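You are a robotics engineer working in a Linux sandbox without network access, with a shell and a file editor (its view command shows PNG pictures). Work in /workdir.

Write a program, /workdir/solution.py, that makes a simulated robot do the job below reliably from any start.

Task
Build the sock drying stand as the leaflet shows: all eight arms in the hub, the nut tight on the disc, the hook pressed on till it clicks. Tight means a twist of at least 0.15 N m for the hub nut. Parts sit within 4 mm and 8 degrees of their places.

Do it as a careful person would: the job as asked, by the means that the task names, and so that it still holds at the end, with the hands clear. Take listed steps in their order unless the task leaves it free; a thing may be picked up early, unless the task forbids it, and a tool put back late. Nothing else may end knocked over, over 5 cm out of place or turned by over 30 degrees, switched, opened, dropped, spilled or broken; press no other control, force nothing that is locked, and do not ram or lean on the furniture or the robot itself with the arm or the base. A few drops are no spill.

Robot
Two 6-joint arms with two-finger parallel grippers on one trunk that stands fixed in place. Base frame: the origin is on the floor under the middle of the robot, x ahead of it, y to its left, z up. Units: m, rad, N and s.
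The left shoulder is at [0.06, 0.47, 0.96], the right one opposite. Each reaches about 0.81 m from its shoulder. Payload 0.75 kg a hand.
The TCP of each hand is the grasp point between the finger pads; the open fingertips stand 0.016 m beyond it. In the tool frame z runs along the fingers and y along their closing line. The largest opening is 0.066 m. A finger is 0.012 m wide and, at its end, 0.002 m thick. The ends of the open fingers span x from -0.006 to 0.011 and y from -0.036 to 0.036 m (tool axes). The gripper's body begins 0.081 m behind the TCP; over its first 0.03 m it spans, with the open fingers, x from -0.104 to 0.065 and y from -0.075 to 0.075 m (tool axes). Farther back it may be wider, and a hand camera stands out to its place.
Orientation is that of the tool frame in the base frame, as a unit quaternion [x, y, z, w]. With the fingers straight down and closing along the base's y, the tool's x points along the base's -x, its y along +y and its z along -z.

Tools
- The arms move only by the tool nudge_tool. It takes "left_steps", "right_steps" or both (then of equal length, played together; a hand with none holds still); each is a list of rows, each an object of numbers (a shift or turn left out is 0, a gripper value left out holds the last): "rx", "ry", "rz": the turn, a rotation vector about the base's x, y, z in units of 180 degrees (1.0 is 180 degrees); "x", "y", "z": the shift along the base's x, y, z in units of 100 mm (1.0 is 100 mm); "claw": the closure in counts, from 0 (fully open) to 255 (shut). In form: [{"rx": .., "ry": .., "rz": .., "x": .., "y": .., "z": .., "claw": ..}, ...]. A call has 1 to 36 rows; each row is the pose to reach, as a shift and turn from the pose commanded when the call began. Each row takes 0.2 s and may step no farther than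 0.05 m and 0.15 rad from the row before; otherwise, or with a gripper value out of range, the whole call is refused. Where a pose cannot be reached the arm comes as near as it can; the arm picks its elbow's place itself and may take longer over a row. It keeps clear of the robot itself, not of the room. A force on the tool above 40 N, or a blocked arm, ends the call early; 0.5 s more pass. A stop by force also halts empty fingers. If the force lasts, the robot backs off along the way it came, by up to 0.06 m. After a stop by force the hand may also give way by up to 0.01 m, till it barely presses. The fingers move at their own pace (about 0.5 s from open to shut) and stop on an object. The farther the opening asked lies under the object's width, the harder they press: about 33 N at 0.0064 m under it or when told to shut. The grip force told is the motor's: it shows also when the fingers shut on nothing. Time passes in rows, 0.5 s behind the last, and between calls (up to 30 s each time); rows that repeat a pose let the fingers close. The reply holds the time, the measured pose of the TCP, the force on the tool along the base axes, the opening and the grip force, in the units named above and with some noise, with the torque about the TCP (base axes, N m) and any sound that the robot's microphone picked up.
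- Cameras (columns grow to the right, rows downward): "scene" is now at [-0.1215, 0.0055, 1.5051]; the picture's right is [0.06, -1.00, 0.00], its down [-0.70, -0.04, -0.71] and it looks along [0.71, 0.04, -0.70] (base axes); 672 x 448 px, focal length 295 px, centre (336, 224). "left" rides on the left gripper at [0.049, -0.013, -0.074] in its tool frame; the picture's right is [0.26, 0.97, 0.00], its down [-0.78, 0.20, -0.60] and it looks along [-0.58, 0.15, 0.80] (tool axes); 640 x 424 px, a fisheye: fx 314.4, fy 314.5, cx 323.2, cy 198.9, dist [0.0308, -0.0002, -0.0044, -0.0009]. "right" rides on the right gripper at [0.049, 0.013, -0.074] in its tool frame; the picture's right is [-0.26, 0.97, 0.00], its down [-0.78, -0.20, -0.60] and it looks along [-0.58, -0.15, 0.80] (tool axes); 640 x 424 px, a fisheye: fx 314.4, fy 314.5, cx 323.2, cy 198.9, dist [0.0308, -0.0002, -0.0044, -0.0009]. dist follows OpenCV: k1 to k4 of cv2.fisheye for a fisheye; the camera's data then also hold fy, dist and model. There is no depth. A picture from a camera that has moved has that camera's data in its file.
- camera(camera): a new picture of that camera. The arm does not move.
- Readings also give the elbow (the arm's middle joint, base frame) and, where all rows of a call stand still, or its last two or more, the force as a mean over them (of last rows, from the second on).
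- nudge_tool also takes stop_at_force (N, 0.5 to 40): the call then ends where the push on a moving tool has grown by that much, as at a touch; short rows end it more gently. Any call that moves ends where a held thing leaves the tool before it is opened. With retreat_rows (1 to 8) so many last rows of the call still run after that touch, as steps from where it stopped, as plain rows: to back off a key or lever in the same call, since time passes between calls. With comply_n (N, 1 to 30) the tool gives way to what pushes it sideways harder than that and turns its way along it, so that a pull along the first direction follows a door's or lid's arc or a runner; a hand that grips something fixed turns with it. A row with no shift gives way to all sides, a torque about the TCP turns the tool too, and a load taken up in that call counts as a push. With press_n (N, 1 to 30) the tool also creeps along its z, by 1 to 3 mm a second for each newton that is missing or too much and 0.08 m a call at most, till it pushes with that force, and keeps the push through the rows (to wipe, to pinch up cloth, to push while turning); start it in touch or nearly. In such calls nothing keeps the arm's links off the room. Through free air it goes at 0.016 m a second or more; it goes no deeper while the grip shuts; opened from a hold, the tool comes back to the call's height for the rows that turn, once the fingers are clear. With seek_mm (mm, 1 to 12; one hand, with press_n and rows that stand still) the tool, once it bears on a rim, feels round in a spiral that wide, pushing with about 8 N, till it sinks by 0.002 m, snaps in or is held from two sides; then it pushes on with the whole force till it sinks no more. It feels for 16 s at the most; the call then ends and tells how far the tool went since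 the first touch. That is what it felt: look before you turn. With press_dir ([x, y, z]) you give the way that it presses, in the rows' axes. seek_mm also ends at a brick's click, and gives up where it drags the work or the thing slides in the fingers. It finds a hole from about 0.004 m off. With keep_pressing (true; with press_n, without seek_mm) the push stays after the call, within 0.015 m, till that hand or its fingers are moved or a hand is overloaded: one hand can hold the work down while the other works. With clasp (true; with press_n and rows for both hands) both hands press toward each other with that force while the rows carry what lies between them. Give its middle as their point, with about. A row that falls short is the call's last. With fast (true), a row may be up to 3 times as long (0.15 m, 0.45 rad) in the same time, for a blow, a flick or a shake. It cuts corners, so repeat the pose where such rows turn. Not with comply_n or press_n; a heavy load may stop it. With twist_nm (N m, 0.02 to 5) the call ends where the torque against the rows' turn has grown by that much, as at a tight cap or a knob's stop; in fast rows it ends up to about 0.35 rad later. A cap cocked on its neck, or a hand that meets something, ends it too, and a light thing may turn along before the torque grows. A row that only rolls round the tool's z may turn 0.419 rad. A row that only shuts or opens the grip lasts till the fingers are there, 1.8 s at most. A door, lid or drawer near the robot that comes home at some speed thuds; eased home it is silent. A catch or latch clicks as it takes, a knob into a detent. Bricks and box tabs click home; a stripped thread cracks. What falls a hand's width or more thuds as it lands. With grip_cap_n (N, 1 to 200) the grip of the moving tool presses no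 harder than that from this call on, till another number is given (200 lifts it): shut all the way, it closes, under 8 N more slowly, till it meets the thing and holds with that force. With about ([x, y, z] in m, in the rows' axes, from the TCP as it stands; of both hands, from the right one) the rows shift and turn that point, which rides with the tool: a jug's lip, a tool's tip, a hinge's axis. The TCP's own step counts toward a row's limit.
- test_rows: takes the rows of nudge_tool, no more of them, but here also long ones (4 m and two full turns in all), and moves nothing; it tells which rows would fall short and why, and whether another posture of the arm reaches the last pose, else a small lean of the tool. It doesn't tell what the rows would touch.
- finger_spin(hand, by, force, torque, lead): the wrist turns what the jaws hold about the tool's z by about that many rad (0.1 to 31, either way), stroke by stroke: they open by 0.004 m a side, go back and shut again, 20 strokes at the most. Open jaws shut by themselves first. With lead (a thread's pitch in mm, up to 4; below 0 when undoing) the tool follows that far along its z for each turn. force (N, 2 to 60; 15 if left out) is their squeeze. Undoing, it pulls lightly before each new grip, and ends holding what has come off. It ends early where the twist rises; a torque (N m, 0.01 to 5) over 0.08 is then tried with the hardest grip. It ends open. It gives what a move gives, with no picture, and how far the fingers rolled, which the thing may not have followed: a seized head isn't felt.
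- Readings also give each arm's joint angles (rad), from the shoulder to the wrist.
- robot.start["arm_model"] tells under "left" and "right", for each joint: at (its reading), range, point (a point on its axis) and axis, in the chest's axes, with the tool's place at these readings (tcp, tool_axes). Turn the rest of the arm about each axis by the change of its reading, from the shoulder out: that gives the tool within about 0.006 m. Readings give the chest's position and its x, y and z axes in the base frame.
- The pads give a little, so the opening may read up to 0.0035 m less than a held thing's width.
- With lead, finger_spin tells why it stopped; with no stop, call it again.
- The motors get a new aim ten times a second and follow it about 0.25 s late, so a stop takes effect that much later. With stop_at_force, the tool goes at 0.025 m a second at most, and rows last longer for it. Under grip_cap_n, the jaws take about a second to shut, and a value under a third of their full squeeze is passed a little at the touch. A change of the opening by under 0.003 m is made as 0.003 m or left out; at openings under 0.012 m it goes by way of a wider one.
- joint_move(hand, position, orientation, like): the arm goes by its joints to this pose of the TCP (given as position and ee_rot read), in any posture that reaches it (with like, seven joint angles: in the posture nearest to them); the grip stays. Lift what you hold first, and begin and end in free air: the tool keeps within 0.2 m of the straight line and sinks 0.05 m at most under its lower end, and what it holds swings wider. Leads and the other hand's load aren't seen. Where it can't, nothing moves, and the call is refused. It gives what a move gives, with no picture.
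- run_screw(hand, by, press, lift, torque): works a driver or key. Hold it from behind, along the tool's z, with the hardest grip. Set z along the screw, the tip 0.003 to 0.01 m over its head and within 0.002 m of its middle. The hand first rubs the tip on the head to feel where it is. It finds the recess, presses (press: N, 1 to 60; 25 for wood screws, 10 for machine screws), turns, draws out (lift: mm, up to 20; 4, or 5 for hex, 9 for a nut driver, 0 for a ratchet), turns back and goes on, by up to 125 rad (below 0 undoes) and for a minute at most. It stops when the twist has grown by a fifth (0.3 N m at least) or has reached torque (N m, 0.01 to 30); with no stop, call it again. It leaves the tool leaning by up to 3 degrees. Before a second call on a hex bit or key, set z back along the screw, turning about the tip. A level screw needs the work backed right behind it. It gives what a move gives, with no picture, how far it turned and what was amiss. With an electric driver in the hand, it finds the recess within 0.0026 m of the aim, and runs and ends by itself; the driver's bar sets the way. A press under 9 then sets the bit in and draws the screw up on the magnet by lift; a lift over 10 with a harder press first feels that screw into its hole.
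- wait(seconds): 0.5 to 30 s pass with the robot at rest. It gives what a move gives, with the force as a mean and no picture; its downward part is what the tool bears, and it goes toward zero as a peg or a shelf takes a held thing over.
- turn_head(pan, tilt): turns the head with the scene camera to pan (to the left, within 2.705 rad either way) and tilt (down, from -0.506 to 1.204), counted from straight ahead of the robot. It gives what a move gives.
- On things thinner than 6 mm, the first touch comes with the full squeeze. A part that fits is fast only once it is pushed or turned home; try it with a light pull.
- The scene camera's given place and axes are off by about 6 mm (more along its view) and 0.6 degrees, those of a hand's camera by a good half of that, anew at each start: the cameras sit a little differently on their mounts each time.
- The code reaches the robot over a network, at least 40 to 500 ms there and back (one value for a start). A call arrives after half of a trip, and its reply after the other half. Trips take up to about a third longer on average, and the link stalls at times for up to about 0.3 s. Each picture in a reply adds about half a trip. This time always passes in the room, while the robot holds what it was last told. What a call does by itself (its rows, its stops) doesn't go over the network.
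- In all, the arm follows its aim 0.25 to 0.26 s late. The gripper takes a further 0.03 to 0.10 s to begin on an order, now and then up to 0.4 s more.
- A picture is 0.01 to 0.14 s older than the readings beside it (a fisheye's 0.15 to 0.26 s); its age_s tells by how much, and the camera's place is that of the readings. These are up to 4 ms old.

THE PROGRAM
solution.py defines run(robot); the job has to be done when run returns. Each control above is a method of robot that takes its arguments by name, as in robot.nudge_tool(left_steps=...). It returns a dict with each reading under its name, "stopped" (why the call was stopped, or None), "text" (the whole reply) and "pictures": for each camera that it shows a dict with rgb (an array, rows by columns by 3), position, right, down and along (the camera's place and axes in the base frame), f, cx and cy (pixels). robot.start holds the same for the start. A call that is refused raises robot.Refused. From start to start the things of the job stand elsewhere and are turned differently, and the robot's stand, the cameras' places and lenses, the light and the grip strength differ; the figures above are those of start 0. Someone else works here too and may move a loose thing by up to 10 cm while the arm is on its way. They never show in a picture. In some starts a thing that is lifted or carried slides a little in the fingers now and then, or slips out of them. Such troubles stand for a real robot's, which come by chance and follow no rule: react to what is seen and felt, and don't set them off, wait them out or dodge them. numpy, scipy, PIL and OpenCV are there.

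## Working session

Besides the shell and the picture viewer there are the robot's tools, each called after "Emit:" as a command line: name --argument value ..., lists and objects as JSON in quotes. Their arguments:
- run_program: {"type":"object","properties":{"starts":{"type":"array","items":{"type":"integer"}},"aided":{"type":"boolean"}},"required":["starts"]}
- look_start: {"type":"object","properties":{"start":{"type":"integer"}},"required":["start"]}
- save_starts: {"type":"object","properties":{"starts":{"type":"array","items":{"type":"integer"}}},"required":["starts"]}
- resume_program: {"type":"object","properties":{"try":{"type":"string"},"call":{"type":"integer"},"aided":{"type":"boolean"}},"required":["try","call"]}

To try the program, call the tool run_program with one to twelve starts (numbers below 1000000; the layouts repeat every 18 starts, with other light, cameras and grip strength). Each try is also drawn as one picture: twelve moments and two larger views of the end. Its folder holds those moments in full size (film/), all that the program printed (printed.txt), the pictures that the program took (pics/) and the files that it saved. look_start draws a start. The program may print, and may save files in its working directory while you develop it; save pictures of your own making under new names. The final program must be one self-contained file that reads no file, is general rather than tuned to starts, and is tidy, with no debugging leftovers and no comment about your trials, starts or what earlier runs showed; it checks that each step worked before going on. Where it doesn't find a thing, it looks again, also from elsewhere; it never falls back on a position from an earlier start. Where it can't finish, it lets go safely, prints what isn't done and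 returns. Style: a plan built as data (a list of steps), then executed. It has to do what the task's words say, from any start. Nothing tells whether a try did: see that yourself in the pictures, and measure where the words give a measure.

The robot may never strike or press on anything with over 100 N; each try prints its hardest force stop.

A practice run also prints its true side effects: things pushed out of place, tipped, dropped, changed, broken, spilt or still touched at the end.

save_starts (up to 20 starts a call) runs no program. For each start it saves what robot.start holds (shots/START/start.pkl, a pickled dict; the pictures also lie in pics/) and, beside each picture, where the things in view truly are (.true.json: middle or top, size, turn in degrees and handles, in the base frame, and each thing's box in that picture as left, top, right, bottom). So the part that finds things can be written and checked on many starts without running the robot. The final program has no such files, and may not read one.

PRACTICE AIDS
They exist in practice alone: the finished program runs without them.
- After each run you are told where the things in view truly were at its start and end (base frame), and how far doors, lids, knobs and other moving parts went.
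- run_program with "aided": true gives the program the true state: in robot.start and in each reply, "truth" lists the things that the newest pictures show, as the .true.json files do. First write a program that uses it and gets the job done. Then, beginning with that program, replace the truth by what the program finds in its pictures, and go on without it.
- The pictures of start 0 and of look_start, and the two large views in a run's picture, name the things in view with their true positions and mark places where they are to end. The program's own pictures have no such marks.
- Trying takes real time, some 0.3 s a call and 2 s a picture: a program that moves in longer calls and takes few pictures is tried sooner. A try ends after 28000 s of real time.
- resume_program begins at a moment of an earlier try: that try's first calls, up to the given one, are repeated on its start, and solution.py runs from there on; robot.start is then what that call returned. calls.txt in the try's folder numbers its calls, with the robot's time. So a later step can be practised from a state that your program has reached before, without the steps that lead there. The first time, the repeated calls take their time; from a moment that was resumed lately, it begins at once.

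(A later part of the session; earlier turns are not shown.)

```bash
cd /workdir && cat src/90_plan* src/70_building*
```

```text
# ---------------------------------------------------------------- the plan

PLAN = [
    ("find the parts", Builder.get_bearings),
    ("place the foot", Builder.place_foot),
    ("pole into the foot", Builder.mount, POLE_IN_FOOT),
    ("hub onto the pole", Builder.mount, HUB_ON_POLE),
    ("order the pockets", Builder.order_pockets),
    *((f"arm {number} into the hub", Builder.mount, joint) for number, joint in enumerate(ARM_IN_HUB, 1)),
    ("disc onto the hub", Builder.mount, DISC_ON_HUB),
    ("nut tight on the disc", Builder.mount, NUT_ON_STUD, Builder.tighten),
    ("hook pressed on till it clicks", Builder.mount, HOOK_ON_PIN, Builder.press_on),
]
LAST_STEP = ("hands clear", Builder.clear_hands)
TRIES = 12


def carry_out(builder, name, action, *arguments):
    """Does a step, and does it anew where it fails. Tells whether it got done."""
    dbg('STEP', name)
    for failures in range(TRIES):
        try:
            if failures:
                builder.recover(empty_handed=failures % 3 == 0)
            action(builder, *arguments)
            dbg(mark(''.join(name.split()[:1 + name.startswith('arm')])) or '')
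            return True
        except Exception as failure:
            dbg('CRASH', traceback.format_exc()) if not isinstance(failure, Failure) else 0
            print(f"Trouble with '{name}': {failure}.")
            dbg(mark(f'fail{len(LOG)}') or '')
    return False


def run(robot):
    builder = Builder(robot)
    undone = list(itertools.dropwhile(lambda step: carry_out(builder, *step), PLAN))
    if not carry_out(builder, *LAST_STEP):
        undone.append(LAST_STEP)
    print("Not done: " + "; ".join(step[0] for step in undone) if undone else "The stand is built.")
# ---------------------------------------------------------------- building the stand

@dataclasses.dataclass(eq=False)
class Joint:
    """How a part goes onto the stand.

    Its seats are the poses in the base at which it comes to rest, all equally good. Its tip meets the base depth
    above a seat. The other hand watches from one of the elevations (degrees)."""
    part: Kind
    base: Kind
    seats: list
    depth: float
    force: float
    elevations: tuple = (10, 20, 0, 30)
    tip: tuple = (0, 0, 0)


def turned(T, count):
    return [T @ turn("z", 2 * np.pi * k / count) for k in range(count)]


def turn_doubt(thing):
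    """How far a look may change the turn of a part on the stand. The pole's is not to be told from the side."""
    return 0.005 if thing.kind is POLE else 0.05


POLE_IN_FOOT = Joint(POLE, FOOT, turned(shift(z=0.016), 4), 0.045, 22, (35, 25, 45, 15))
HUB_ON_POLE = Joint(HUB, POLE, turned(shift(z=0.112), 4), 0.038, 22, (0, -10, 10, -20, 20))
ARM_IN_HUB = [Joint(PEG_ARM, HUB, [turn("z", angle * DEG) @ shift(0.0194, 0, 0.0614)], 0.017, 12, (20, 30, 10, 40), (0, 0, -0.017))
              for angle in (135, 225, 45, 315, 180, 90, 270, 0)]
DISC_ON_HUB = Joint(DISC, HUB, turned(shift(z=0.076), 24), 0.021, 6)
NUT_ON_STUD = Joint(NUT, DISC, turned(shift(z=0.0166), 24), 0.004, 3)
HOOK_ON_PIN = Joint(HOOK, NUT, turned(shift(z=0.0206), 24), 0.0076, 4)
PRESSING_GRIPS = (grips((0, 0, 20), 6, (0, 180), range(-20, 21, 5), 15, lambda lean: (lean / 30) ** 2, (-3, 0, 3))
                  + [dataclasses.replace(grip, cost=grip.cost + 2) for grip in GRIPS[HOOK] if grip.pose[2, 2] < -0.6])
EASY_REACH = 0.525
HOVER = 0.018
PITCH = 1.25 * MM
TIGHT = 0.32


class Builder(Handler):
    """Puts the stand together."""

    def working_spot(self):
        """Where to slide the foot next: into easy reach of the arm at the rack, and as near as can be to the other."""
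        bench, foot, rack = self.bench, self.bench.the(FOOT), self.bench.the(RACK)
        here = foot.pose[:3, 3]
        spots = np.vstack([here, self.free_spots(foot, 0.083, overhang=0.035)[0]])
        way = here + np.linspace(0, 1, 12)[:, None, None] * (spots - here)
        near = self.nearer_arm(rack.middle)
        own, other = (np.linalg.norm((spots - arm.shoulder[:3, 3])[:, :2], axis=1) for arm in (near, self.other(near)))
        cost = (8 * np.maximum(own - EASY_REACH, 0) + np.maximum(other - EASY_REACH, 0)
                + 4 * np.maximum(0.08 - bench.inset(spots), 0) + 2 * np.maximum(0.3 - spots[:, 0], 0)
                + 0.15 * np.linalg.norm(spots - here, axis=1))
        for thing in bench.things:
            if thing is not foot and thing.pose is not None and not self.carrier(thing):
                gaps = footprint_gap(thing.kind.shape, thing.pose, way)
                wanted = 0.11 if thing.kind in (RACK, BOARD, PEG_ARM) else 0.21
                cost += 2 * np.maximum(wanted - gaps[-1], 0) + 10 * (gaps.min(0) < min(0.083, gaps[0, 0] - MM))
        return spots[cost.argmin()] if cost.min() < cost[0] - 0.09 else None

    def place_foot(self):
        """Slides the foot, which is too heavy to lift, to where the arms can work on it."""
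        foot = self.bench.the(FOOT)
        for _ in range(6):
            if foot.pose is None:
                self.seek(foot)
            spot = self.working_spot()
            dbg('foot from', fmt(foot.pose[:3, 3] * 1e3), 'to', spot, [np.linalg.norm((foot.middle - a.shoulder[:3, 3])[:2]).round(3) for a in self.arms])
            if spot is None:
                foot.holder = FOOT
                return
            self.recover(empty_handed=True)
            way = spot - foot.pose[:3, 3]
            outward = spot - self.nearer_arm(self.bench.the(RACK).middle).shoulder[:3, 3]
            twist = wrapped(heading(outward) + np.pi / 8 - heading(foot.pose[:3, 0]), np.pi / 4)
            choices = [dataclasses.replace(grip, cost=2 - 2 * (unit(way) @ (foot.pose @ grip.pose)[:3, 1]) ** 2)
                       for grip in GRIPS[FOOT]]
            sites = [self.site(foot, [T], 0, choices) for T in (foot.pose, nudged(foot.pose, np.r_[way, twist * UP]))]
            carry = best_carry(*sites)
            if not carry:
                raise Failure("no grip suits the foot")
            arm, grip = self.arms[carry[1]], choices[carry[2]]
            self.grasp(arm, foot, grip)
            way = spot - foot.pose[:3, 3]
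            self.drag(arm, way * min(1, 0.13 / (1 + grip.cost) / np.linalg.norm(way)), twist)
            self.let_go(arm)
            foot.pose = shift(*foot.pose[:2, 3], self.bench.height) @ turn("z", heading(foot.pose[:3, 0]))
            if not self.inspect(foot, [9 * MM, 9 * MM, MM, 0.004, 0.004, 0.15], arm):
                foot.lose()
        raise Failure("the foot does not slide to its place")

    @staticmethod
    def drag(arm, way, twist):
        """Draws the held thing along the table, with as much pull as it takes."""
        start, whole, pull = arm.tool(), np.r_[way[:2], 0, twist * UP], 12.0
        for _ in range(25):
            here = arm.tool()[:3, 3]
            left = (start[:3, 3] + whole[:3] - here) * [1, 1, 0]
            if np.linalg.norm(left) < 0.01 or left @ way < 0 or pull > 30:
                return
            stride = min(0.035, 0.8 * np.linalg.norm(left))
            T = nudged(start, whole * np.clip(1 - (np.linalg.norm(left) - stride) / np.linalg.norm(way), 0, 1))
            T[:2, 3] = (here + stride * unit(left))[:2]
            arm.glide(T, 0.09, pull * unit(left))
            lag = stride - (arm.tool()[:3, 3] - here) @ unit(left)
            dbg('   drag', '%.1f' % pull, fmt(left * 1e3), 'lag %.1f' % (lag * 1e3), fmt(between(T, arm.tool()) * 1e3), arm.reading('ft_force'), arm.opening())
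            pull += np.clip(300 * lag, -4, 4) + 1.4 * (lag > 0.8 * stride)

    def see_joint(self, arm, joint, watched, doubt=1.0):
        """Finds the held part and the part that is to take it, from the carrying hand's view and the other hand's."""
        views = [self.rig.look(arm.side), *watched]
        for view in views:
            view.stray = 2 * MM if view in watched else 0.2 * MM
        for view, stray in zip(views, self.see_hold(arm, views).strays):
            view.pose, view.stray = pose(-stray) @ view.pose, 0.3 * MM
        base = self.bench.the(joint.base)
        mouth = pose(apply(base.pose @ joint.seats[0], np.add(joint.tip, joint.depth * UP)))
        spread = doubt * np.array([1.8 * MM, 1.8 * MM, 1.4 * MM, 0.008, 0.008, turn_doubt(base)])
        if not self.bench.refit(base, views, spread, mouth):
            self.seek(base)
            raise Failure(f"the {base.kind.name} is not where it was")

    def see_socket(self, arm):
        """Shows the other hand the hub from below: its top does not tell how the square socket is turned."""
        helper, pole = self.other(arm), self.bench.the(POLE)
        spot = pole.middle + 0.21 * UP + 0.12 * unit((arm.shoulder[:3, 3] - pole.middle) * [1, 1, 0])
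        poses = turned(pose(spot), 24)
        self.park(helper)
        self.travel(arm, poses[self.best_place(arm, poses, 0)] @ inverse(arm.hold))
        if self.watch(helper, spot, (-35, -28, -20)):
            view, held = self.rig.look(helper.side), arm.tool() @ arm.hold
            whole = fit(HUB.shape, held, [3 * MM] * 3 + [0.05, 0.05, 0.01], [view])
            socket = max((fit(HUB_SOCKET, T, [0.3 * MM] * 3 + [0.005, 0.005, 0.08], [view], (), T, 1)
                          for T in turned(whole.pose, 48)[:12]), key=lambda found: found.merit)
            twist = wrapped(heading((inverse(held) @ socket.pose)[:3, 0]), np.pi / 2)
            dbg('   socket', 'm %.2f %.2f' % (whole.merit, socket.merit), '%.1f' % (twist / DEG))
            if socket.merit > FOUND - 0.1 and abs(twist) > 3 * DEG:
                arm.hold = arm.hold @ turn("z", twist)

    def watch_seat(self, arm, joint, seat, across):
        """Has the other hand look at a seat, if it can across a direction. Returns its view in a list, if there is one."""
        T, helper = self.bench.the(joint.base).pose @ seat, self.other(arm)
        lowest = arm.bodies(arm.reach(T @ inverse(arm.hold)), jaw_gap(arm.opening()))
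        found = self.watch(helper, apply(T, joint.tip) + joint.depth * UP, joint.elevations, keep_from=lowest, across=across)
        return [self.rig.look(helper.side)] if found else []

    def line_up(self, arm, joint):
        """Brings the held part just over a seat. Returns that seat, and the other hand if that watches.

        An arm hides little from the hand that carries it; the other parts are watched from two sides."""
        def hover(gap):
            return base.pose @ seat @ shift(z=joint.depth + gap) @ inverse(arm.hold)

        base = self.bench.the(joint.base)
        seat = joint.seats[self.best_place(arm, [base.pose @ seat for seat in joint.seats], joint.depth + HOVER)]
        self.park(self.other(arm))
        self.travel(arm, hover(HOVER))
        watched = self.watch_seat(arm, joint, seat, (base.pose @ seat)[:3, 0] * (joint.part is PEG_ARM))
        self.see_joint(arm, joint, watched)
        arm.glide(hover(0.009), 0.05)
        arm.settle(hover(0.005), (1.5 * MM, 2 * MM, 0.02), apply(arm.hold, joint.tip), 3)
        watched = [self.rig.look(view.camera) for view in watched]
        if watched and joint.part is not PEG_ARM:
            watched += self.watch_seat(arm, joint, seat, 2 * unit((base.middle - watched[0].pose[:3, 3]) * [1, 1, 0]))
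        self.see_joint(arm, joint, watched, 0.35 * max(len(watched), 1))
        arm.settle(hover(0.002), (0.5 * MM, 1.2 * MM, 0.015), apply(arm.hold, joint.tip), 4)
        return seat, self.other(arm) if watched else None

    @staticmethod
    def feel_in(arm, joint, home):
        """Lowers the part and, while it stands on the rim, slides it about under a light push. Tells whether it sank."""
        def place():
            return between(rim, arm.tool() @ tip)

        tip = pose(apply(arm.hold, joint.tip))
        rim = pose((home @ tip)[:3, 3] + joint.depth * UP, arm.tool()[:3, :3])
        aim, push, slides, top = np.zeros(6), 0.0, 0, -0.6 * MM
        while slides < 16:
            height = place()[2]
            aim[2] = height - (MM if push else 3 * MM)
            arm.hop(*arm.aims([arm.reach(nudged(rim, aim) @ inverse(tip))], -push * UP))
            dbg('      feel', fmt(1e3 * aim[:2]), '|', fmt(1e3 * place()), arm.reading('ft_force'))
            if place()[2] < top - min(3 * MM, 0.5 * joint.depth):
                return True
            if place()[2] > height - 0.8 * MM:
                slides, push, top = slides + 1, 2.0, max(top, min(place()[2], 0.5 * MM))
                aim = np.sqrt(slides) * np.r_[MM * np.cos(2.4 * slides), MM * np.sin(2.4 * slides), 0, 0, 0,
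                                              0.014 * (-1) ** slides * (len(joint.seats) < 8)]
            elif push:
                aim[:2] = place()[:2]
        return False

    @staticmethod
    def push_home(arm, joint, home):
        """Guides the part down, and pushes and rocks it where it sticks. Tells how far it stays over its seat."""
        def height():
            return arm.tool()[2, 3] - home[2, 3]

        push, stuck = 1.0, 0
        while height() > (2 * MM if stuck else 0.5 * MM) and stuck < 5:
            before = height()
            rock = min(stuck, 2) * MM * np.array([np.cos(2.4 * stuck), np.sin(2.4 * stuck)])
            arm.press(shift(*rock, max(before - (0.004 if stuck else 0.015), -MM)) @ home, push, 0.04)
            dbg('      push', push, fmt(1e3 * between(home, arm.tool())), arm.reading('ft_force'))
            if before - height() < 1.5 * MM:
                push, stuck = push + joint.force / 4, stuck + 1
        return height()

    def order_pockets(self):
        """Counts the hub's pockets so that the one toward the rack is filled last."""
        hub = self.bench.the(HUB)
        toward = heading(apply(inverse(hub.pose), self.bench.the(RACK).middle))
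        hub.pose = hub.pose @ turn("z", toward - wrapped(toward, np.pi / 4))

    def part_for(self, joint):
        """The part for a joint. Of the arms: one near the stand that leaves a handy arm for each later pocket.

        An arm of the rack is not handy once one of the hub hangs over it."""
        base = self.bench.the(joint.base)
        parts = [thing for thing in self.bench.things if thing.kind is joint.part and not thing.fitted]
        for thing in [base] + parts:
            if thing.pose is None:
                self.seek(thing)
        at_hand = [thing for thing in parts if thing.holder is None]
        if at_hand or len(parts) == 1:
            return (at_hand + parts)[0]
        liking = np.array([grip.cost for grip in GRIPS[joint.part]])[:, None]
        sources = [self.source(thing).costs + liking for thing in parts]
        lifted = [(PEG_ARM.shape, shift(z=pull_out(thing)) @ thing.pose) for thing in parts]
        mounted, costs = [(PEG_ARM.shape, base.pose @ each.seats[0]) for each in ARM_IN_HUB], []
        for k in range(ARM_IN_HUB.index(joint), len(ARM_IN_HUB)):
            end = self.site(parts[0], [mounted[k][1]], joint.depth + HOVER).costs
            costs.append(np.array([min(np.min(source + end), 9) + 3 * (clearance([body], mounted[:k]) < 0.025)
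                                   for source, body in zip(sources, lifted)]))
        costs[0] += [2 * np.linalg.norm(thing.middle - base.middle) for thing in parts]
        return parts[linear_sum_assignment(costs)[1][0]]

    def insert(self, thing, joint):
        """Fetches the part, sets it into a seat and lets it go. Then it looks how the part sits."""
        base = self.bench.the(joint.base)
        if joint.base is FOOT:
            self.place_foot()
        arm = self.carrier(thing) or self.fetch(thing, [base.pose @ seat for seat in joint.seats], joint.depth + HOVER)
        if joint.part is HUB:
            self.see_socket(arm)
        seat, helper = self.line_up(arm, joint)
        home = base.pose @ seat @ inverse(arm.hold)
        if not self.feel_in(arm, joint, home):
            if joint.part is HUB:
                arm.hold = arm.hold @ turn("z", np.pi / 4)
            raise Failure(f"the {joint.part.name} does not find its way in")
        if self.push_home(arm, joint, home) > max(joint.depth / 2, 4 * MM):
            raise Failure(f"the {joint.part.name} sticks")
        self.let_go(arm)
        self.see_seat(thing, base, (arm, helper))

    def see_seat(self, thing, base, hands):
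        """Finds a part that has been let go, and the one under it."""
        views = [self.rig.look(hand.side) for hand in hands if hand]
        self.bench.refit(base, views, [1.5 * MM] * 3 + [0.006, 0.006, 0.6 * turn_doubt(base)])
        snug = [1.5 * MM] * 3 + [0.03, 0.03, 0.6 * turn_doubt(thing)]
        loose = [2 * MM, 2 * MM, 8 * MM, 0.08, 0.08, 1.6 * turn_doubt(thing)]
        if not self.bench.refit(thing, views, snug, thing.pose, wider=loose):
            thing.lose()
            self.seek(thing)

    def sits(self, thing, joint):
        """Tells whether the part, as last seen, rests in a seat."""
        T = inverse(self.bench.the(joint.base).pose @ joint.seats[0]) @ thing.pose
        dbg('   sits', fmt(1e3 * between(np.eye(4), T))) if abs(T[2, 3]) < 0.05 else 0
        return (not self.carrier(thing) and np.linalg.norm(T[:2, 3]) < 5 * MM and T[2, 3] < 3 * MM
                and angle_between(T[:3, 2], UP) < 9 * DEG)

    def mount(self, joint, fasten=None):
        thing = self.part_for(joint)
        if not self.sits(thing, joint):
            self.insert(thing, joint)
        if not self.sits(thing, joint):
            raise Failure(f"the {joint.part.name} does not sit right")
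        if fasten:
            fasten(self, thing)
        if joint.part is PEG_ARM:
            thing.pose = self.bench.the(joint.base).pose @ joint.seats[0]
        thing.holder, self.rig.sounds = FOOT, ""

    def wrench_grip(self, nut):
        """The arm and the grip, from as straight above as can be, that leave the wrist half a turn to go."""
        options = []
        for arm, lean in itertools.product(self.arms, range(0, 19, 2)):
            azimuth = heading(nut.middle - arm.shoulder[:3, 3])
            roll = wrapped(azimuth - heading(nut.pose[:3, 0]), np.pi / 4) - np.pi / 2
            T = pose(apply(nut.pose, 0.01 * UP)) @ attitude(azimuth, lean * DEG, roll) @ shift(z=-0.01)
            cost = arm.strain(np.array([T, T @ shift(z=-STAND_OFF)])).max() + (lean / 6) ** 2
            options.append((cost, arm, inverse(nut.pose) @ T))
        _, arm, T = min(options, key=lambda option: option[0])
        return arm, Grip(T, 0.029, 0, T)

    def tighten(self, nut):
        """Runs the nut down by half turns of the wrist, till the twist has grown by TIGHT beyond the wrist's friction."""
        def roll(aim, sixteenths):
            arm.hop(aim + sixteenths * np.pi / 16 * np.eye(6)[5])
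            return -arm.reading("wrist_torque") @ arm.tool()[:3, 2]

        def gap():
            return nut.pose[2, 3] - disc.pose[2, 3] - 0.0096

        disc, (arm, grip) = self.bench.the(DISC), self.wrench_grip(nut)
        start = self.approach(arm, nut, grip)
        friction, twist = np.median([roll(arm.aim, 1) for _ in range(3)]), 0.0
        for _ in range(24):
            arm.hop(*arm.aims([arm.reach(start)]))
            arm.settle(start, (0.8 * MM, 1.2 * MM, 0.02), 0.01 * UP, 3)
            arm.grip(0)
            aim, rolled = arm.aim + arm.flex(arm.joints(), -2 * UP), 0
            while rolled < 16 and twist < TIGHT:
                rolled = min(rolled + (4 if twist < TIGHT / 3 else 1), 16)
                twist = roll(aim, rolled) - friction
                dbg('      roll', rolled, '%.2f' % twist, fmt(1e3 * between(start, arm.tool())[:3]), arm.opening(), arm.reading('ft_force'))
            dbg('   stroke', _, rolled, '%.2f %.2f' % (friction, twist), arm.opening())
            sunk = shift(z=-min(PITCH * rolled / 32, gap()))
            start, nut.pose = sunk @ start, sunk @ nut.pose @ turn("z", -rolled * np.pi / 16)
            if twist >= TIGHT:
                break
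            arm.grip(0.04)
        self.let_go(arm, grip.width)
        self.watch(arm, nut.pose[:3, 3], (15, 25, 35, 45))
        self.see_seat(nut, disc, [arm])
        dbg('   gap %.1f' % (1e3 * gap()))
        if twist < TIGHT or abs(gap()) > 2 * MM:
            raise Failure("the nut is not tight on the disc")

    def press_on(self, hook):
        """Takes the hook from above, if it can with the fingertips on its sleeve, and bears down harder till it clicks."""
        def clicked():
            return "snap" in self.rig.sounds or "click" in self.rig.sounds

        if clicked():
            return
        site = self.site(hook, [hook.pose], 0, PRESSING_GRIPS)
        carry = best_carry(site, site)
        if not carry:
            raise Failure("no grip suits the hook")
        arm = self.arms[carry[1]]
        self.grasp(arm, hook, site.choices[carry[2]])
        q = arm.joints()
        for push in range(6, 48, 3):
            arm.play(arm.aims([q], -push * UP))
            dbg('   press', push, fmt(1e3 * between(arm.tool(q), arm.tool())), arm.reading('ft_force'))
            if clicked() or arm.reading("ft_force")[2] > 36:
                break
        arm.play(arm.aims([q]))
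        self.let_go(arm)
        if not clicked():
            raise Failure("the hook has not clicked")
```

```bash
cd /workdir && cat src/65_handling* src/60_moves*
```

```text
# ---------------------------------------------------------------- taking and putting down

@dataclasses.dataclass(eq=False)
class Grip:
    """A way to hold a thing: the tool's pose in it, the width between the pads, and how much it is disliked.

    Far off, the fingers may come at it a little askew; the thing then rights itself between them."""
    pose: np.ndarray
    width: float
    cost: float
    askew: np.ndarray = None


def grips(place, width, azimuths, leans, depth, cost, skews=(0,)):
    """Grips of a place that lies depth beyond the tool's point (mm and degrees). A lean above 0 has the camera below."""
    def tool(azimuth, lean, skew):
        return (pose(np.multiply(place, MM)) @ turn("z", azimuth * DEG) @ turn("x", skew * DEG)
                @ attitude(0, lean * DEG) @ shift(z=-depth * MM))

    return [Grip(tool(azimuth, lean, 0), width * MM, cost(lean) + (skew / 7) ** 2, tool(azimuth, lean, skew))
            for azimuth in azimuths for lean in leans for skew in skews]


SQUARE, ROUND, FLATS = range(0, 360, 90), range(0, 360, 15), range(0, 360, 45)
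LEANS = range(-120, 121, 10)
SIDELONG = [lean for lean in LEANS if abs(lean) >= 50]
GRIPS = {
    FOOT: grips((0, 0, 44), 40, ROUND, (-60, -50, -40, 40, 50, 60), 4, lambda lean: 0),
    POLE: (grips((0, 0, 130), 16, SQUARE, LEANS, 3, lambda lean: ((lean + 25) / 90) ** 2 + (lean > 10))
           + grips((0, 0, 125), 16, SQUARE, SIDELONG, 10, lambda lean: 0.5 + ((lean + 25) / 90) ** 2)
           + grips((0, 0, 95), 16, SQUARE, SIDELONG, 10, lambda lean: 0.7 + ((lean + 25) / 90) ** 2)),
    HUB: grips((0, 0, 50), 58, ROUND, LEANS, 3, lambda lean: ((lean + 15) / 70) ** 2),
    PEG_ARM: grips((20, 0, 8), 8, (0,), range(-50, 51, 5), 9, lambda lean: (lean / 40) ** 2, (-9, -6, -3, 0, 3, 6, 9)),
    DISC: grips((0, 0, 6.5), 54, ROUND, range(-60, 61, 5), 12, lambda lean: (lean / 50) ** 2),
    NUT: grips((0, 0, 10), 29, FLATS, LEANS, 10, lambda lean: (lean / 50) ** 2),
    HOOK: (grips((0, 0, 12.5), 18, (90, 270), SIDELONG, 11.5, lambda lean: ((abs(lean) - 60) / 50) ** 2)
           + grips((0, 0, 11), 18, (0, 180), range(-50, 51, 10), 10, lambda lean: (lean / 50) ** 2)),
}
STAND_OFF = 0.045


def pull_out(thing):
    """How far a thing is lifted straight up when it is taken."""
    return {FOOT: 0.0, POLE: 0.055, HUB: 0.048, PEG_ARM: 0.07}.get(thing.kind, 0.03)


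def jaw_gap(width):
    """How far the fingers open to go round something of this width."""
    return min(1.3 * width + 0.01, OPEN)


class Site:
    """Poses at which a thing is to be taken or left, and what each grip of each arm costs there."""

    def __init__(self, mover, thing, poses, rise, choices, taking):
        self.mover, self.thing, self.poses, self.rise, self.choices = mover, thing, poses, rise, choices
        tools = np.array(poses) @ np.array([grip.askew if taking else grip.pose for grip in choices])[:, None]
        self.tools = np.array([tools, tools @ shift(z=-STAND_OFF), shift(z=rise) @ tools])
        low = (tools[..., 2, :3] @ PALM.corners.T).min(-1) + tools[..., 2, 3] < mover.bench.height + 6 * MM
        self.costs = np.array([arm.strain(self.tools).max(0) + np.where(low, np.inf, 0) for arm in mover.arms])
        self.checked = np.zeros(self.costs.shape, bool)

    def check(self, index):
        """Adds to a cost how tight the place is for the hand. Tells whether that had been done already."""
        if self.checked[index]:
            return True
        arm, grip, bench = self.mover.arms[index[0]], self.choices[index[1]], self.mover.bench
        others, own = bench.bodies(self.thing), [(self.thing.kind.shape, self.poses[index[2]])]
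        postures = [arm.bodies(arm.solve(T), jaw_gap(grip.width)) for T in self.tools[:, index[1], index[2]]]
        fingers = min(bench.room(bodies[:2], others, 0.004) for bodies in postures)
        rest = min([bench.room(bodies[2:4], others, clearance(bodies[:3], bodies[4:])) for bodies in postures]
                   + [clearance(postures[0][2:3], own)])
        cramped = fingers < -1.5 * MM or rest < 6 * MM
        self.costs[index] += np.inf if cramped else 0.3 * np.exp(-fingers / MM) + 3 * np.exp(-rest / 0.008)
        self.checked[index] = True
        return False


def best_carry(start, end):
    """The cheapest arm and grip that suit both sites: (cost, arm's number, grip's number, pose numbers), or None."""
    liking = np.array([grip.cost for grip in start.choices])
    while True:
        total = liking + start.costs.min(2) + end.costs.min(2)
        way = np.unravel_index(total.argmin(), total.shape)
        if not np.isfinite(total[way]):
            return None
        picks = [site.costs[way].argmin() for site in (start, end)]
        if start.check((*way, picks[0])) and end.check((*way, picks[1])):
            return total[way], *way, picks


class Handler(Mover):
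    """Takes things, carries them and puts them down."""

    def site(self, thing, poses, rise=None, choices=None, taking=False):
        rise = pull_out(thing) if rise is None else rise
        return Site(self, thing, poses, rise, choices or GRIPS[thing.kind], taking)

    def carrier(self, thing):
        return next((arm for arm in self.arms if arm.held is thing), None)

    def source(self, thing):
        return self.site(thing, [thing.pose], taking=True)

    def approach(self, arm, thing, grip):
        """Brings the open fingers round a thing, after a last look at it from just before it. Returns the pose aimed at."""
        dbg('grasp', thing.kind.name, arm.side, 'lean %.0f' % (angle_between(grip.pose[:3, 2], -UP) / DEG), 'x up %.2f' % grip.pose[2, 0], 'skew %.0f' % (angle_between(grip.pose[:3, 1], grip.askew[:3, 1]) / DEG), 'cost %.1f' % grip.cost)
        self.park(self.other(arm))
        self.travel(arm, thing.pose @ grip.askew @ shift(z=-STAND_OFF), jaw_gap(grip.width))
        turning = min(0.06, 2 * MM / thing.kind.shape.ball[1])
        spread = np.array([2.5 * MM, 2.5 * MM, 1.5 * MM, 0.012, 0.012, turning if thing.kind.sides else 0.001])
        if not self.bench.refit(thing, [self.rig.look(arm.side)], spread, wider=spread * [3, 3, 1, 1, 1, 3]):
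            thing.lose()
            raise Failure(f"the {thing.kind.name} is not where it was")
        T, tips = thing.pose @ grip.askew, (0, 0, 0.01)
        arm.glide(T @ shift(z=-0.026))
        arm.settle(T @ shift(z=-0.023), (1.5 * MM, 2.5 * MM, 0.03), tips)
        arm.glide(T @ shift(z=-0.003), 0.06)
        arm.settle(T, (1.2 * MM, 1.2 * MM, 0.03), tips, tries=2)
        return T

    def grasp(self, arm, thing, grip):
        T = self.approach(arm, thing, grip)
        arm.grip(0)
        dbg('   shut', arm.opening(), arm.reading('grip_force'), fmt(1e3 * between(T, arm.tool())))
        if not -4 * MM < arm.opening() - grip.width < 3 * MM:
            self.let_go(arm, grip.width)
            raise Failure(f"the fingers did not close on the {thing.kind.name}")
        off_centre = between(np.eye(4), inverse(T) @ arm.tool()) * [1, 0, 1, 0, 1, 0]
        arm.held, arm.hold, arm.width = thing, inverse(grip.pose @ nudged(np.eye(4), off_centre)), arm.opening()
        thing.last_pose, thing.holder = thing.pose, None

    def take(self, arm, thing, grip):
        self.grasp(arm, thing, grip)
        arm.glide(shift(z=pull_out(thing)) @ arm.tool(), 0.07)

    def see_hold(self, arm, views):
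        """Finds how the held thing sits in the fingers now."""
        thing, tool = arm.held, views[0].tool
        thing.pose = tool @ arm.hold
        snug, slid = [MM, 0.5 * MM, MM, 0.01, 0.02, 0.01], [5 * MM, 0.5 * MM, 5 * MM, 0.015, 0.14, 0.015]
        found = not arm.has_slipped() and self.bench.refit(thing, views, snug, tool @ shift(z=0.008), wider=slid)
        if not found:
            arm.width = None
            raise Failure(f"the {thing.kind.name} is not to be seen in the fingers")
        arm.hold = inverse(tool) @ thing.pose
        return found

    def let_go(self, arm, width=None):
        """Opens the fingers without strain on what they hold, and draws them back."""
        if arm.held:
            arm.held.pose = arm.tool() @ arm.hold
        gap = jaw_gap(width or arm.opening())
        arm.held = None
        arm.relax(gap)
        self.back_off(arm, -STAND_OFF * arm.tool()[:3, 2])

    @staticmethod
    def back_off(arm, way):
        """Moves the tool straight along this way, as far as the arm reaches."""
        tool = arm.tool()
        arm.glide(next((T for T in (pose(share * way) @ tool for share in (1, 0.7, 0.45)) if arm.solve(T) is not None), tool))

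    def free_spots(self, thing, radius, overhang=0.0):
        """Places of the table at which a disc of this radius lies clear of the rest, with the gap that is left."""
        bench = self.bench
        spots = np.array([(x, y, bench.height) for x in np.arange(0.24, 0.7, 0.005) for y in np.arange(-0.6, 0.6, 0.005)])
        gaps = bench.inset(spots) + overhang
        for shape, T in bench.bodies(thing):
            gaps = np.minimum(gaps, footprint_gap(shape, T, spots))
        return spots[gaps > radius], gaps[gaps > radius] - radius

    def fetch(self, thing, goals, rise):
        """Takes a thing so that it can be brought to one of the goals, by way of the table if need be."""
        for _ in range(3):
            if thing.pose is None:
                self.seek(thing)
            start, end = self.source(thing), self.site(thing, goals, rise)
            direct = best_carry(start, end)
            dbg('fetch', thing.kind.name, direct)
            relay = None if direct and direct[0] < 3 else self.best_relay(thing, end)
            if direct and (not relay or direct[0] < relay[0] + 2):
                self.take(self.arms[direct[1]], thing, start.choices[direct[2]])
                return self.arms[direct[1]]
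            if not relay:
                break
            _, arm, grip, rest = relay
            self.take(arm, thing, grip)
            self.put_down(arm, rest)
        thing.lose()
        raise Failure(f"no grip brings the {thing.kind.name} to its place")

    def resting_poses(self, thing):
        """Poses in which a thing may be left for a while: away from tall things, handy for both arms or for one."""
        if thing.kind is PEG_ARM:
            return [T for _, T in self.bench.holders(thing)]
        spots, gaps = self.free_spots(thing, thing.kind.shape.ball[1] + 0.012)
        awkward, chosen = -np.minimum(gaps, 0.05), []
        for shape, T in self.bench.bodies(thing):
            if apply(T, shape.corners)[:, 2].max() > self.bench.height + 0.08:
                awkward = np.maximum(awkward, 0.2 - 2 * footprint_gap(shape, T, spots))
        reaches = [np.abs(np.linalg.norm((spots - arm.shoulder[:3, 3])[:, :2], axis=1) - 0.4) for arm in self.arms]
        for count, reach in zip((4, 6, 8), (np.maximum(*reaches), *reaches)):
            for spot in spots[np.argsort(reach + awkward)]:
                if len(chosen) < count and all(np.linalg.norm(spot - other) > 0.06 for other in chosen):
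                    chosen.append(spot)
        rests = {POLE: POLE.rests[1:], HOOK: HOOK.rests[:2], NUT: NUT.rests[:2]}.get(thing.kind, thing.kind.rests[:1])
        return [pose(spot) @ turn("z", yaw * DEG) @ rest for spot in chosen for yaw in range(0, 360, 20) for rest in rests]

    def best_relay(self, thing, end):
        """The best way to put a thing down so that it can be taken anew for the site: (cost, arm, grip, pose)."""
        start, rests = self.source(thing), self.resting_poses(thing)
        leave = retake = self.site(thing, rests)
        while True:
            legs = [(np.array([grip.cost for grip in far.choices]) + far.costs.min(2))[..., None] + near.costs
                    for near, far in ((leave, start), (retake, end))]
            total = sum(leg.min((0, 1)) for leg in legs)
            k = total.argmin()
            if not np.isfinite(total[k]):
                return None
            first, second = (np.unravel_index(leg[..., k].argmin(), leg.shape[:2]) for leg in legs)
            if (start.check((*first, 0)) and end.check((*second, end.costs[second].argmin()))
                    and leave.check((*first, k)) and retake.check((*second, k))):
                dbg('relay', total[k], first, second, fmt(rests[k][:3, 3] * 1e3))
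                return total[k], self.arms[first[0]], start.choices[first[1]], rests[k]

    def put_down(self, arm, rest):
        self.park(self.other(arm))
        self.travel(arm, shift(z=pull_out(arm.held)) @ rest @ inverse(arm.hold))
        with contextlib.suppress(Failure):
            self.see_hold(arm, [self.rig.look(arm.side)])
        T = rest @ inverse(arm.hold)
        arm.glide(shift(z=0.02) @ T)
        arm.settle(shift(z=0.02) @ T, (MM, 2 * MM, 0.03))
        arm.glide(shift(z=-0.003) @ T, 0.03)
        self.let_go(arm)

    def lay_aside(self, arm):
        """Puts the held thing down in a free place or where it was taken, whichever suits its hold best."""
        rests = self.resting_poses(arm.held) + [arm.held.last_pose]
        try:
            self.put_down(arm, rests[self.best_place(arm, rests)])
        except Failure:
            arm.width = None
            raise

    def best_place(self, arm, poses, rise=None):
        """The number of the pose to which the held thing is brought most easily."""
        site = self.site(arm.held, poses, rise, [Grip(inverse(arm.hold), arm.opening(), 0)])
        site.costs[self.arms.index(self.other(arm))] = np.inf
        carry = best_carry(site, site)
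        if not carry:
            raise Failure(f"the {arm.held.kind.name} cannot be placed as it is held")
        return carry[3][0]

    def give_up(self, arm):
        """Gives up a thing that has slipped. If it still hangs in the fingers, it is set down by feel where it was taken."""
        thing, tool = arm.held, arm.tool()
        thing.pose = tool @ arm.hold
        if arm.opening() > 2 * MM:
            slide = max(apply(thing.pose, thing.kind.shape.corners)[:, 2].max() - tool[2, 3], 0) + 0.005
            arm.hold = inverse(tool) @ shift(z=-slide) @ thing.pose
            self.travel(arm, shift(z=pull_out(thing)) @ thing.last_pose @ inverse(arm.hold))
            arm.sink(pull_out(thing) + slide + 0.005)
            self.let_go(arm)
        arm.held = None
        thing.lose()

    def clear_hands(self):
        self.recover(empty_handed=True)
        for arm in self.arms:
            self.park(arm)

    def recover(self, empty_handed):
        """After a failure: frees the hands from where they are, and notes what has slipped out of them."""
        for arm in self.arms:
            if not arm.in_step:
                arm.jump(arm.joints())
            if arm.held:
                arm.grip(0)
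            if arm.has_slipped():
                print(f"The {arm.held.kind.name} has slipped.")
                self.give_up(arm)
            if self.room(arm, arm.joints(), arm.opening(), self.bench.bodies()) < 0.01:
                if arm.held:
                    self.back_off(arm, 0.06 * UP)
                else:
                    self.let_go(arm)
            if arm.held and empty_handed:
                self.lay_aside(arm)


# ---------------------------------------------------------------- getting about

DOWN = np.diag([-1.0, 1, -1, 1])


def attitude(azimuth, lean=0.0, roll=0.0):
    """The tool's axes with the fingers down, then leant so that they point toward the azimuth."""
    return turn("z", azimuth) @ turn("y", -lean) @ DOWN @ turn("z", roll)


def beside_shoulder(arm, ahead, inward, up, azimuth, lean, roll):
    """A tool pose from the shoulder, mirrored for the right arm (m and degrees)."""
    side = np.sign(arm.shoulder_read[1, 3])
    return arm.shoulder_read @ shift(ahead, -side * inward, up) @ attitude(*DEG * np.r_[side * azimuth, lean, side * roll])


def sweep(change):
    """About how far the hand moves with this change of the joint angles."""
    return np.linalg.norm(change * [0.55, 0.55, 0.45, 0.25, 0.25, 0.13], axis=-1)


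RETREATS = [(0.05, 1, 0), (0.1, 0.95, 0), (0.17, 0.85, 0), (0.26, 0.7, 0), (0.34, 0.55, 0), (0.05, 0.7, 0),
            (0.16, 0.55, 0), (0.005, 0.8, 0), (0.005, 1, 0.2), (0.005, 1, -0.2), (0.17, 0.85, 0.25), (0.17, 0.85, -0.25)]
PARKED = (0.21, -0.12, 0.14, 30, 0, 0)
GLANCES = [(0.30, -0.04, 0.11, -25, 22, 0), (0.40, 0.03, 0.04, -60, 30, 0), (0.34, -0.03, 0.04, -120, 30, -60),
           (0.19, 0.42, 0.04, -90, 20, -100), (0.24, 0.22, 0.04, -40, 35, -80), (0.36, 0.37, 0.06, -40, 35, -25),
           (0.30, 0.35, 0.03, 0, -15, 0), (0.39, 0.17, 0.03, -30, -15, 0), (0.16, 0.29, 0.16, -10, 20, -10),
           (0.45, 0.08, 0.07, -10, 5, 10), (0.38, 0.17, 0.12, -10, 25, 30), (0.34, 0.25, 0.09, -30, 10, 60),
           (0.42, 0.11, 0.04, 0, 35, 95), (0.28, 0.22, 0.04, 80, 30, 110)]


class Mover:
    """Moves the arms about the bench without touching anything, and looks for things."""

    def __init__(self, robot):
        self.rig = Rig(robot)
        self.arms = list(self.rig.arms.values())
        self.bench = Bench(self.rig)

    def other(self, arm):
        return self.arms[1 - self.arms.index(arm)]

    def get_bearings(self):
        """Looks at the room from many sides, well above the table, to calibrate the robot and find the things."""
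        def go(arm, place):
            arm.play(arm.aims([arm.solve(beside_shoulder(arm, *place))]), 0.24)

        for arm in self.arms:
            q = arm.joints()
            arm.jump(np.r_[q[0], q[1] - 0.2, q[2:] + [0.1, 0, 0.1, 0]])
            go(arm, PARKED)
        views = []
        for pan, tilt in ((0.35, 0.75), (-0.35, 0.75), (0, 0.85)):
            self.rig.call("turn_head", pan=pan, tilt=tilt)
            views.append(self.rig.look("scene"))
        for arm in self.arms:
            for place in GLANCES:
                go(arm, place)
                views.append(self.rig.look(arm.side))
            go(arm, PARKED)
        agreeing = self.rig.calibrate(views)
        dbg('agree', agreeing, *[fmt(np.r_[a.offset, between(a.mount_read, a.mount), between(a.shoulder_read, a.shoulder)] * 1e3, '%.0f') + ';' for a in self.arms])
        if np.median(agreeing) < 30:
            raise Failure("the pictures do not agree with each other")
        self.bench.survey(views)
        if self.bench.the(RACK).pose is None:
            self.seek(self.bench.the(RACK))

    def room(self, arm, q, opening, others, enough=0.03):
        """How clear the arm and its load are at these joint angles."""
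        *hand, forearm, upper = arm.bodies(q, opening)
        hand += self.bench.load(arm, q)
        return self.bench.room(hand + [forearm], others, clearance(hand, [upper], enough))

    def route(self, arm, goal, width, berth):
        """The postures of a clear way to the goal, or None: straight through the joints, or over what is between."""
        start = arm.joints()
        others = self.bench.bodies() + self.other(arm).bodies() + self.bench.load(self.other(arm))
        ends = [(q, self.room(arm, q, width, others)) for q in (start, goal)]
        stops = np.array([start, goal] + self.retreats(arm, start) + self.retreats(arm, goal))

        @functools.cache
        def clear(a, b):
            for q in np.linspace(stops[a], stops[b], int(sweep(stops[b] - stops[a]) / 0.025) + 2)[1:]:
                need = min([0.028] + [gap - 2 * MM + 0.12 * max(sweep(q - end) - 0.05, 0) for end, gap in ends])
                if self.room(arm, q, width, others) < min(need, berth * need):
                    return False
            return True

        lengths = sweep(stops[:, None] - stops) + 0.02
        while True:
            toward = shortest_path(lengths, indices=1, return_predecessors=True)[1]
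            if toward[0] < 0:
                return None
            route = [0]
            while route[-1] != 1:
                route.append(toward[route[-1]])
            blocked = next((leg for leg in itertools.pairwise(route) if not clear(*leg)), None)
            if blocked is None:
                dbg('   travel', arm.side, route, fmt(goal, '%.2f'), 'room', fmt([e[1] * 1e3 for e in ends], '%.0f'), berth)
                return list(stops[route[1:]])
            lengths[blocked] = lengths[blocked[::-1]] = np.inf

    def travel(self, arm, T, opening=None):
        """Brings the tool to a pose by a clear way, if it can one that gives everything a wide berth."""
        goal, width = arm.reach(T), max(arm.opening(), opening or 0)
        route = next(filter(None, (self.route(arm, goal, width, berth) for berth in (1, 0.7, 0.35))), None)
        if not route:
            raise Failure(f"the {arm.side} arm has no clear way")
        arm.trim = np.zeros(6)
        arm.play(arm.aims(route), 0.16 if arm.held else 0.22, opening)

    @staticmethod
    def retreats(arm, q):
        """Postures with the wrist higher, nearer or more to a side than at q, and the hand turned much the same way."""
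        wrist = forward(np.eye(4), q)[1][4]
        postures = []
        for rise, share, swing in RETREATS:
            radius = max(share * np.linalg.norm(wrist[:2]), 0.2)
            raised = backward(np.eye(4), shift(radius, 0, wrist[2] + rise + HAND))
            posture = np.r_[q[0] + swing, raised[1:3], q[3], q[4] + np.cos(q[3]) * np.sum(q[1:3] - raised[1:3]), q[5]]
            if np.isfinite(posture).all():
                postures.append(np.clip(posture, *(arm.limits.T + arm.offset + [[0.03], [-0.03]])))
        return postures

    def park(self, arm):
        T = beside_shoulder(arm, *PARKED)
        if np.linalg.norm(between(arm.tool(), T)) > 0.1:
            self.travel(arm, T, None if arm.held else OPEN)
        if not arm.in_step:
            arm.jump(arm.solve(T))

    def viewpoints(self, arm, point, elevations, distances, keep_from=(), across=np.zeros(3)):
        """Tool poses, the best first, from which the hand's camera sees the point, if it can across a direction."""
        sight = unit([-0.25, -6 * arm.mount[1, 3], 1])
        sideways = unit(np.cross(sight, [1, 0, 0]))
        eye_to_tool = inverse(pose(arm.mount[:3, 3], np.c_[np.cross(sideways, sight), sideways, sight]))
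        ways = list(itertools.product(range(0, 360, 15), enumerate(elevations), enumerate(distances), range(0, 360, 60)))
        poses = np.array([pose(point) @ attitude(azimuth * DEG, (90 - elevation) * DEG, roll * DEG) @ shift(z=-distance)
                          for azimuth, (_, elevation), (_, distance), roll in ways]) @ eye_to_tool
        joints = backward(arm.shoulder, poses)
        costs = (arm.strain(poses) + [0.4 * way[1][0] + 0.3 * way[2][0] for way in ways]
                 + 0.25 * np.nan_to_num(np.abs(joints - arm.joints()).max(1)) + (poses[:, :3, :3] @ sight @ across) ** 2)
        busy = self.other(arm).bodies() + list(keep_from)
        others = self.bench.bodies() + busy + self.bench.load(self.other(arm))
        screens = [(shape, T, 0) for shape, T in others]
        for k in np.argsort(costs)[:np.isfinite(costs).sum()]:
            eye = apply(poses[k], arm.mount[:3, 3])
            near = point[None] + 0.045 * unit(eye - point)
            if not hidden(near, eye, screens, 3 * MM).any() and self.room(arm, joints[k], OPEN, others) > 0.025:
                yield poses[k]

    def watch(self, arm, point, elevations=(60, 45, 75, 30), distances=(0.17, 0.22, 0.3), **wishes):
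        """Points an empty hand's camera at the point. Tells whether it could."""
        for T in itertools.islice(self.viewpoints(arm, point, elevations, distances, **wishes), 0, 12, 4):
            try:
                self.travel(arm, T, OPEN)
                return True
            except Failure as failure:
                print(f"Looking from elsewhere, as {failure}.")
        return False

    def nearer_arm(self, point):
        return min(self.arms, key=lambda arm: np.linalg.norm(point - arm.shoulder[:3, 3]) + bool(arm.held))

    def inspect(self, thing, spread, arm=None, point=None):
        """Takes a close look at a thing. Tells whether it is about where it should be."""
        point = thing.middle if point is None else point
        arm = arm or self.nearer_arm(point)
        self.park(self.other(arm))
        return self.watch(arm, point) and self.bench.refit(thing, [self.rig.look(arm.side)], spread)

    def seek(self, thing):
        """Looks for a thing that is not where it was: first round that place, then all over the table."""
        height, views = self.bench.height, []
        spots = [np.array([x, y, height]) for x in (0.34, 0.56) for y in (-0.42, -0.16, 0.1, 0.36)]
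        last_pose = thing.last_pose if thing.pose is None else thing.pose
        if last_pose is not None:
            last_seen = apply(last_pose, thing.kind.shape.ball[0])
            spots.sort(key=lambda spot: np.linalg.norm(spot - last_seen))
            spots.insert(0, np.r_[last_seen[:2], height])
        for spot in spots:
            arm = self.nearer_arm(spot)
            self.park(self.other(arm))
            eyes, aimed = [], spot + 0.06 * thing.fitted * UP
            for T in self.viewpoints(arm, aimed, (62, 50, 75), (0.3, 0.36, 0.24)):
                eye = apply(T, arm.mount[:3, 3])
                if all(np.linalg.norm(eye - other) > 0.15 for other in eyes):
                    eyes.append(eye)
                    self.travel(arm, T, OPEN)
                    views.append(self.rig.look(arm.side))
                if len(eyes) == 3:
                    break
            if eyes and self.bench.find_near(thing, views, spot, SURE):
                return
        if not any(self.bench.find_near(thing, views, spot, FOUND + 0.05) for spot in spots):
            raise Failure(f"the {thing.kind.name} is nowhere to be seen")
```

```bash
cd /workdir && cat dev/log.py dev/go.py dev/sum.py dev/drop.py; cat dev/after.sh d.sh
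```

```text
import pickle, time, traceback, base64, zlib
np.set_printoptions(precision=4, suppress=True, linewidth=200, legacy='1.25')
fmt=lambda v,k='%5.1f':' '.join(k%x for x in np.ravel(v))
LOG=[]; TXT=[]; VIEWS=[]; DUMP={'marks':{}}; CLOCK=[0]; RESUME=None
def dbg(*a): TXT.append(f'[{len(LOG)} v{len(VIEWS)-1} {CLOCK[0]:.0f}s] '+' '.join(str(x) for x in a))
def note(views,kind,found):
    for k,v in enumerate(views): v.fits.append((kind.name,inverse(v.pose)@(found.pose if found.strays is None else pose(found.strays[k])@found.pose),found.merit))
    return ''
_print=print
def print(*a):
    dbg("PRINT",*a)
    if not str(a[0]).startswith(("Trouble","Looking")): _print(str(a[0])[:60])
_call=Rig.call
def _logged(self,name,**kw):
    try: r=_call(self,name,**kw)
    except Failure: LOG.append(dict(name=name,kw=kw,r={})); raise
    LOG.append(dict(name=name,kw=kw,r={k:v for k,v in r.items() if k!='pictures'})); CLOCK[0]=r.get('clock',CLOCK[0])
    if r.get('truth'): DUMP['truth']=r['truth']
    ex=[l for l in r['text'].split('\n') if not l.startswith(('left_','right_','chest','head','clock','taken','stops so')) and 'allow' not in l]
    if ex: dbg('   TEXT',str(ex)[:300])
    return r
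Rig.call=_logged
_look=Rig.look
def _looked(self,c):
    v=_look(self,c); v.truth=LOG[-1]['r'].get('truth'); v.call=len(LOG); v.n=len(VIEWS); v.fits=[]; v.hands=[(a.tool(),a.opening()) for a in self.arms.values()]; VIEWS.append(v)
    for old in VIEWS[-60:-59]: old.__dict__.pop('slopes',None)
    return v
Rig.look=_looked
_play=Arm.play
def _played(self,*a,**k):
    try: return _play(self,*a,**k)
    finally:
        if LOG: LOG[-1].update(side=self.side,aim=self.aim.copy(),q=self.joints(),sag=self.sag(self.joints()),way=self.way.copy())
Arm.play=_played
_hop=Arm.hop
def _hopped(self,*a,**k):
    try: return _hop(self,*a,**k)
    finally: LOG[-1].update(side=self.side,aim=self.aim.copy(),q=self.joints(),sag=self.sag(self.joints()),way=self.way.copy())
Arm.hop=_hopped
_init=Mover.__init__
def _inited(self,robot):
    global W
    W=self
    if RESUME is None: DUMP['start']={k:(v if k!='pictures' else {c:{**p,'rgb':np.zeros((1,1,3))} for c,p in v.items()}) for k,v in robot.start.items()}; return _init(self,robot)
    S=pickle.loads(zlib.decompress(base64.b64decode(RESUME))); DUMP['start']=S['start']; DUMP['base']=0
    class R: start=S['start']
    _init(self,R); self.rig.robot=robot; restore(self,S)
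    if 'left_position' in robot.start: self.rig.readings=robot.start
Mover.__init__=_inited
def restore(w,S):
    w.rig.readings=S['readings']; w.rig.head_mount=S['head']; b=w.bench; b.height,b.rim=S['height'],S['rim']; b.table_edge=Shape([],S['edge'].astype(float))
    for t,d in zip(b.things,S['things']): t.__dict__.update(d); t.holder={'foot':FOOT,'arm board':RACK,'hub board':BOARD}.get(d['holder']) if 'holder' in d else FOOT if d['fitted'] or t.kind is FOOT else RACK if t.kind is PEG_ARM else None
    for a,d in zip(w.arms,S['arms']): a.__dict__.update(d); a.held=None if d['held'] is None else b.things[d['held']]
def mark(name):
    b=W.bench; dbg('MARK',name)
    if b.rim is None: return
    DUMP['marks'][name]=pickle.loads(pickle.dumps(dict(call=len(LOG),start=DUMP['start'],readings={k:v for k,v in W.rig.readings.items() if k not in('pictures','truth')},head=W.rig.head_mount,height=b.height,rim=b.rim,edge=b.table_edge.edges[::2].astype(np.float16),
        things=[{k:v.name if isinstance(v,Kind) else v for k,v in t.__dict__.items() if k!='kind'} for t in b.things],
        arms=[{**{k:v for k,v in a.__dict__.items() if k not in('rig','limits')},'held':a.held and b.things.index(a.held)} for a in W.arms])))
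def save():
    open('dbg.txt','w').write('\n'.join(TXT)+'\n')
    DUMP['cal']={a.side:(a.offset,a.mount,a.shoulder) for a in W.arms}
    vs=[{k:x for k,x in v.__dict__.items() if k in ('camera','rgb','focal','centre','fisheye','read','pose','joints','tool','truth','call','n','hands','fits')} for v in VIEWS]
    for v in vs: v['rgb']=cv2.imencode('.jpg',v['rgb'],[cv2.IMWRITE_JPEG_QUALITY,97,cv2.IMWRITE_JPEG_SAMPLING_FACTOR,cv2.IMWRITE_JPEG_SAMPLING_FACTOR_444])[1].tobytes()
    pickle.dump(dict(log=LOG,views=vs,dump=DUMP),open('log.pkl','wb'))
def truth(*names):
    for t in DUMP.get('truth',[]):
        if any(n in t['name'] for n in names) and t['foot_top_z'][1]>0.85 or t['name'] in names: dbg('   TRUTH',t['name'],t['centre'],t['yaw'],t['tilt'],t['foot_top_z'])
experiment=globals().get('run')
def run(robot):
    t0=time.time()
    try: experiment(robot)
    except BaseException: dbg(traceback.format_exc()); _print(traceback.format_exc()[-120:])
    finally: mark('end'); dbg('cpu',time.process_time(),'wall',time.time()-t0); save()
if RESUME:
    _k=[''.join(s[0].split()[:1+s[0].startswith('arm')]) for s in PLAN]
    if FROM.startswith('fail'):
        _i=_k.index(AT); _s=PLAN[_i]; _first=[1]
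        def _f(w,*a):
            if _first: _first.pop(); raise Failure('resumed')
            _s[1](w,*a)
        PLAN[:]=[(_s[0],_f,*_s[2:])]+PLAN[_i+1:]
    else: PLAN[:]=PLAN[_k.index(FROM)+1:]
if globals().get('UNTIL'): PLAN[:]=PLAN[:[''.join(s[0].split()[:1+s[0].startswith('arm')]) for s in PLAN].index(UNTIL)+1]
import sys,glob,re
for d in sorted(glob.glob(f'/workdir/runs/{sys.argv[1]}*')):
    try: T=open(d+'/dbg.txt').read()
    except OSError: continue
    out=[]
    for blk in re.split(r'\] STEP ',T)[1:]:
        n=blk.split('\n')[0].split(); n=''.join(n[:1+(n[0]=='arm')]).replace('arm','a')
        seq=''.join({'feel':'f','push':'p','PRINT':'!','stroke':'s','press':'P','relay':'R','search':'S','wider':'w','drag':'d','CRASH':'XXX'}.get((l.split('] ')+[''])[1].split()[0] if len((l.split('] ')+[''])[1].split()) else '','') for l in blk.split('\n'))
        out.append(n+':'+re.sub(r'(.)\1+',lambda m:m.group(1)+str(len(m.group(0))),seq))
    print(d[14:],' '.join(out[1:-1]),'wall',T.split()[-1][:4])
_take=Handler.take; _dropped=set()
def _take_and_drop(self,arm,thing,grip):
    if thing in _dropped: return _take(self,arm,thing,grip)
    _dropped.add(thing); self.grasp(arm,thing,grip)
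    arm.glide(shift(z=pull_out(thing)*np.random.uniform(0.65,1) if thing.kind is PEG_ARM else 0.05)@arm.tool(),0.07)
    arm.grip(arm.opening()+0.005); raise Failure('test drop')
Handler.take=_take_and_drop
#!/bin/sh
# after.sh RUN pattern n : compact log from the first match on
/workdir/d.sh "$1" 'feel|travel|settled|MARK|\] $|foot from|sits|push |roll ' | sed -n "/$2/,\$p" | sed "s/PRINT Trouble with '[^']*'/!!/" | cut -c1-110 | awk '{k=$0; sub(/^[^]]*]/,"",k); if(!s[k]++)print}' | head -${3:-20}
#!/bin/sh
# d.sh [run glob] [grep -v pattern]
f=$(ls -d /workdir/runs/${1:-*} | tail -1); echo $f; grep -Ev '^    |^  File.*(run|experiment|lambda.)$' $f/dbg.txt | grep -Ev "${2:-XXXX}" | cut -c1-190 | sed 's/  */ /g'
```

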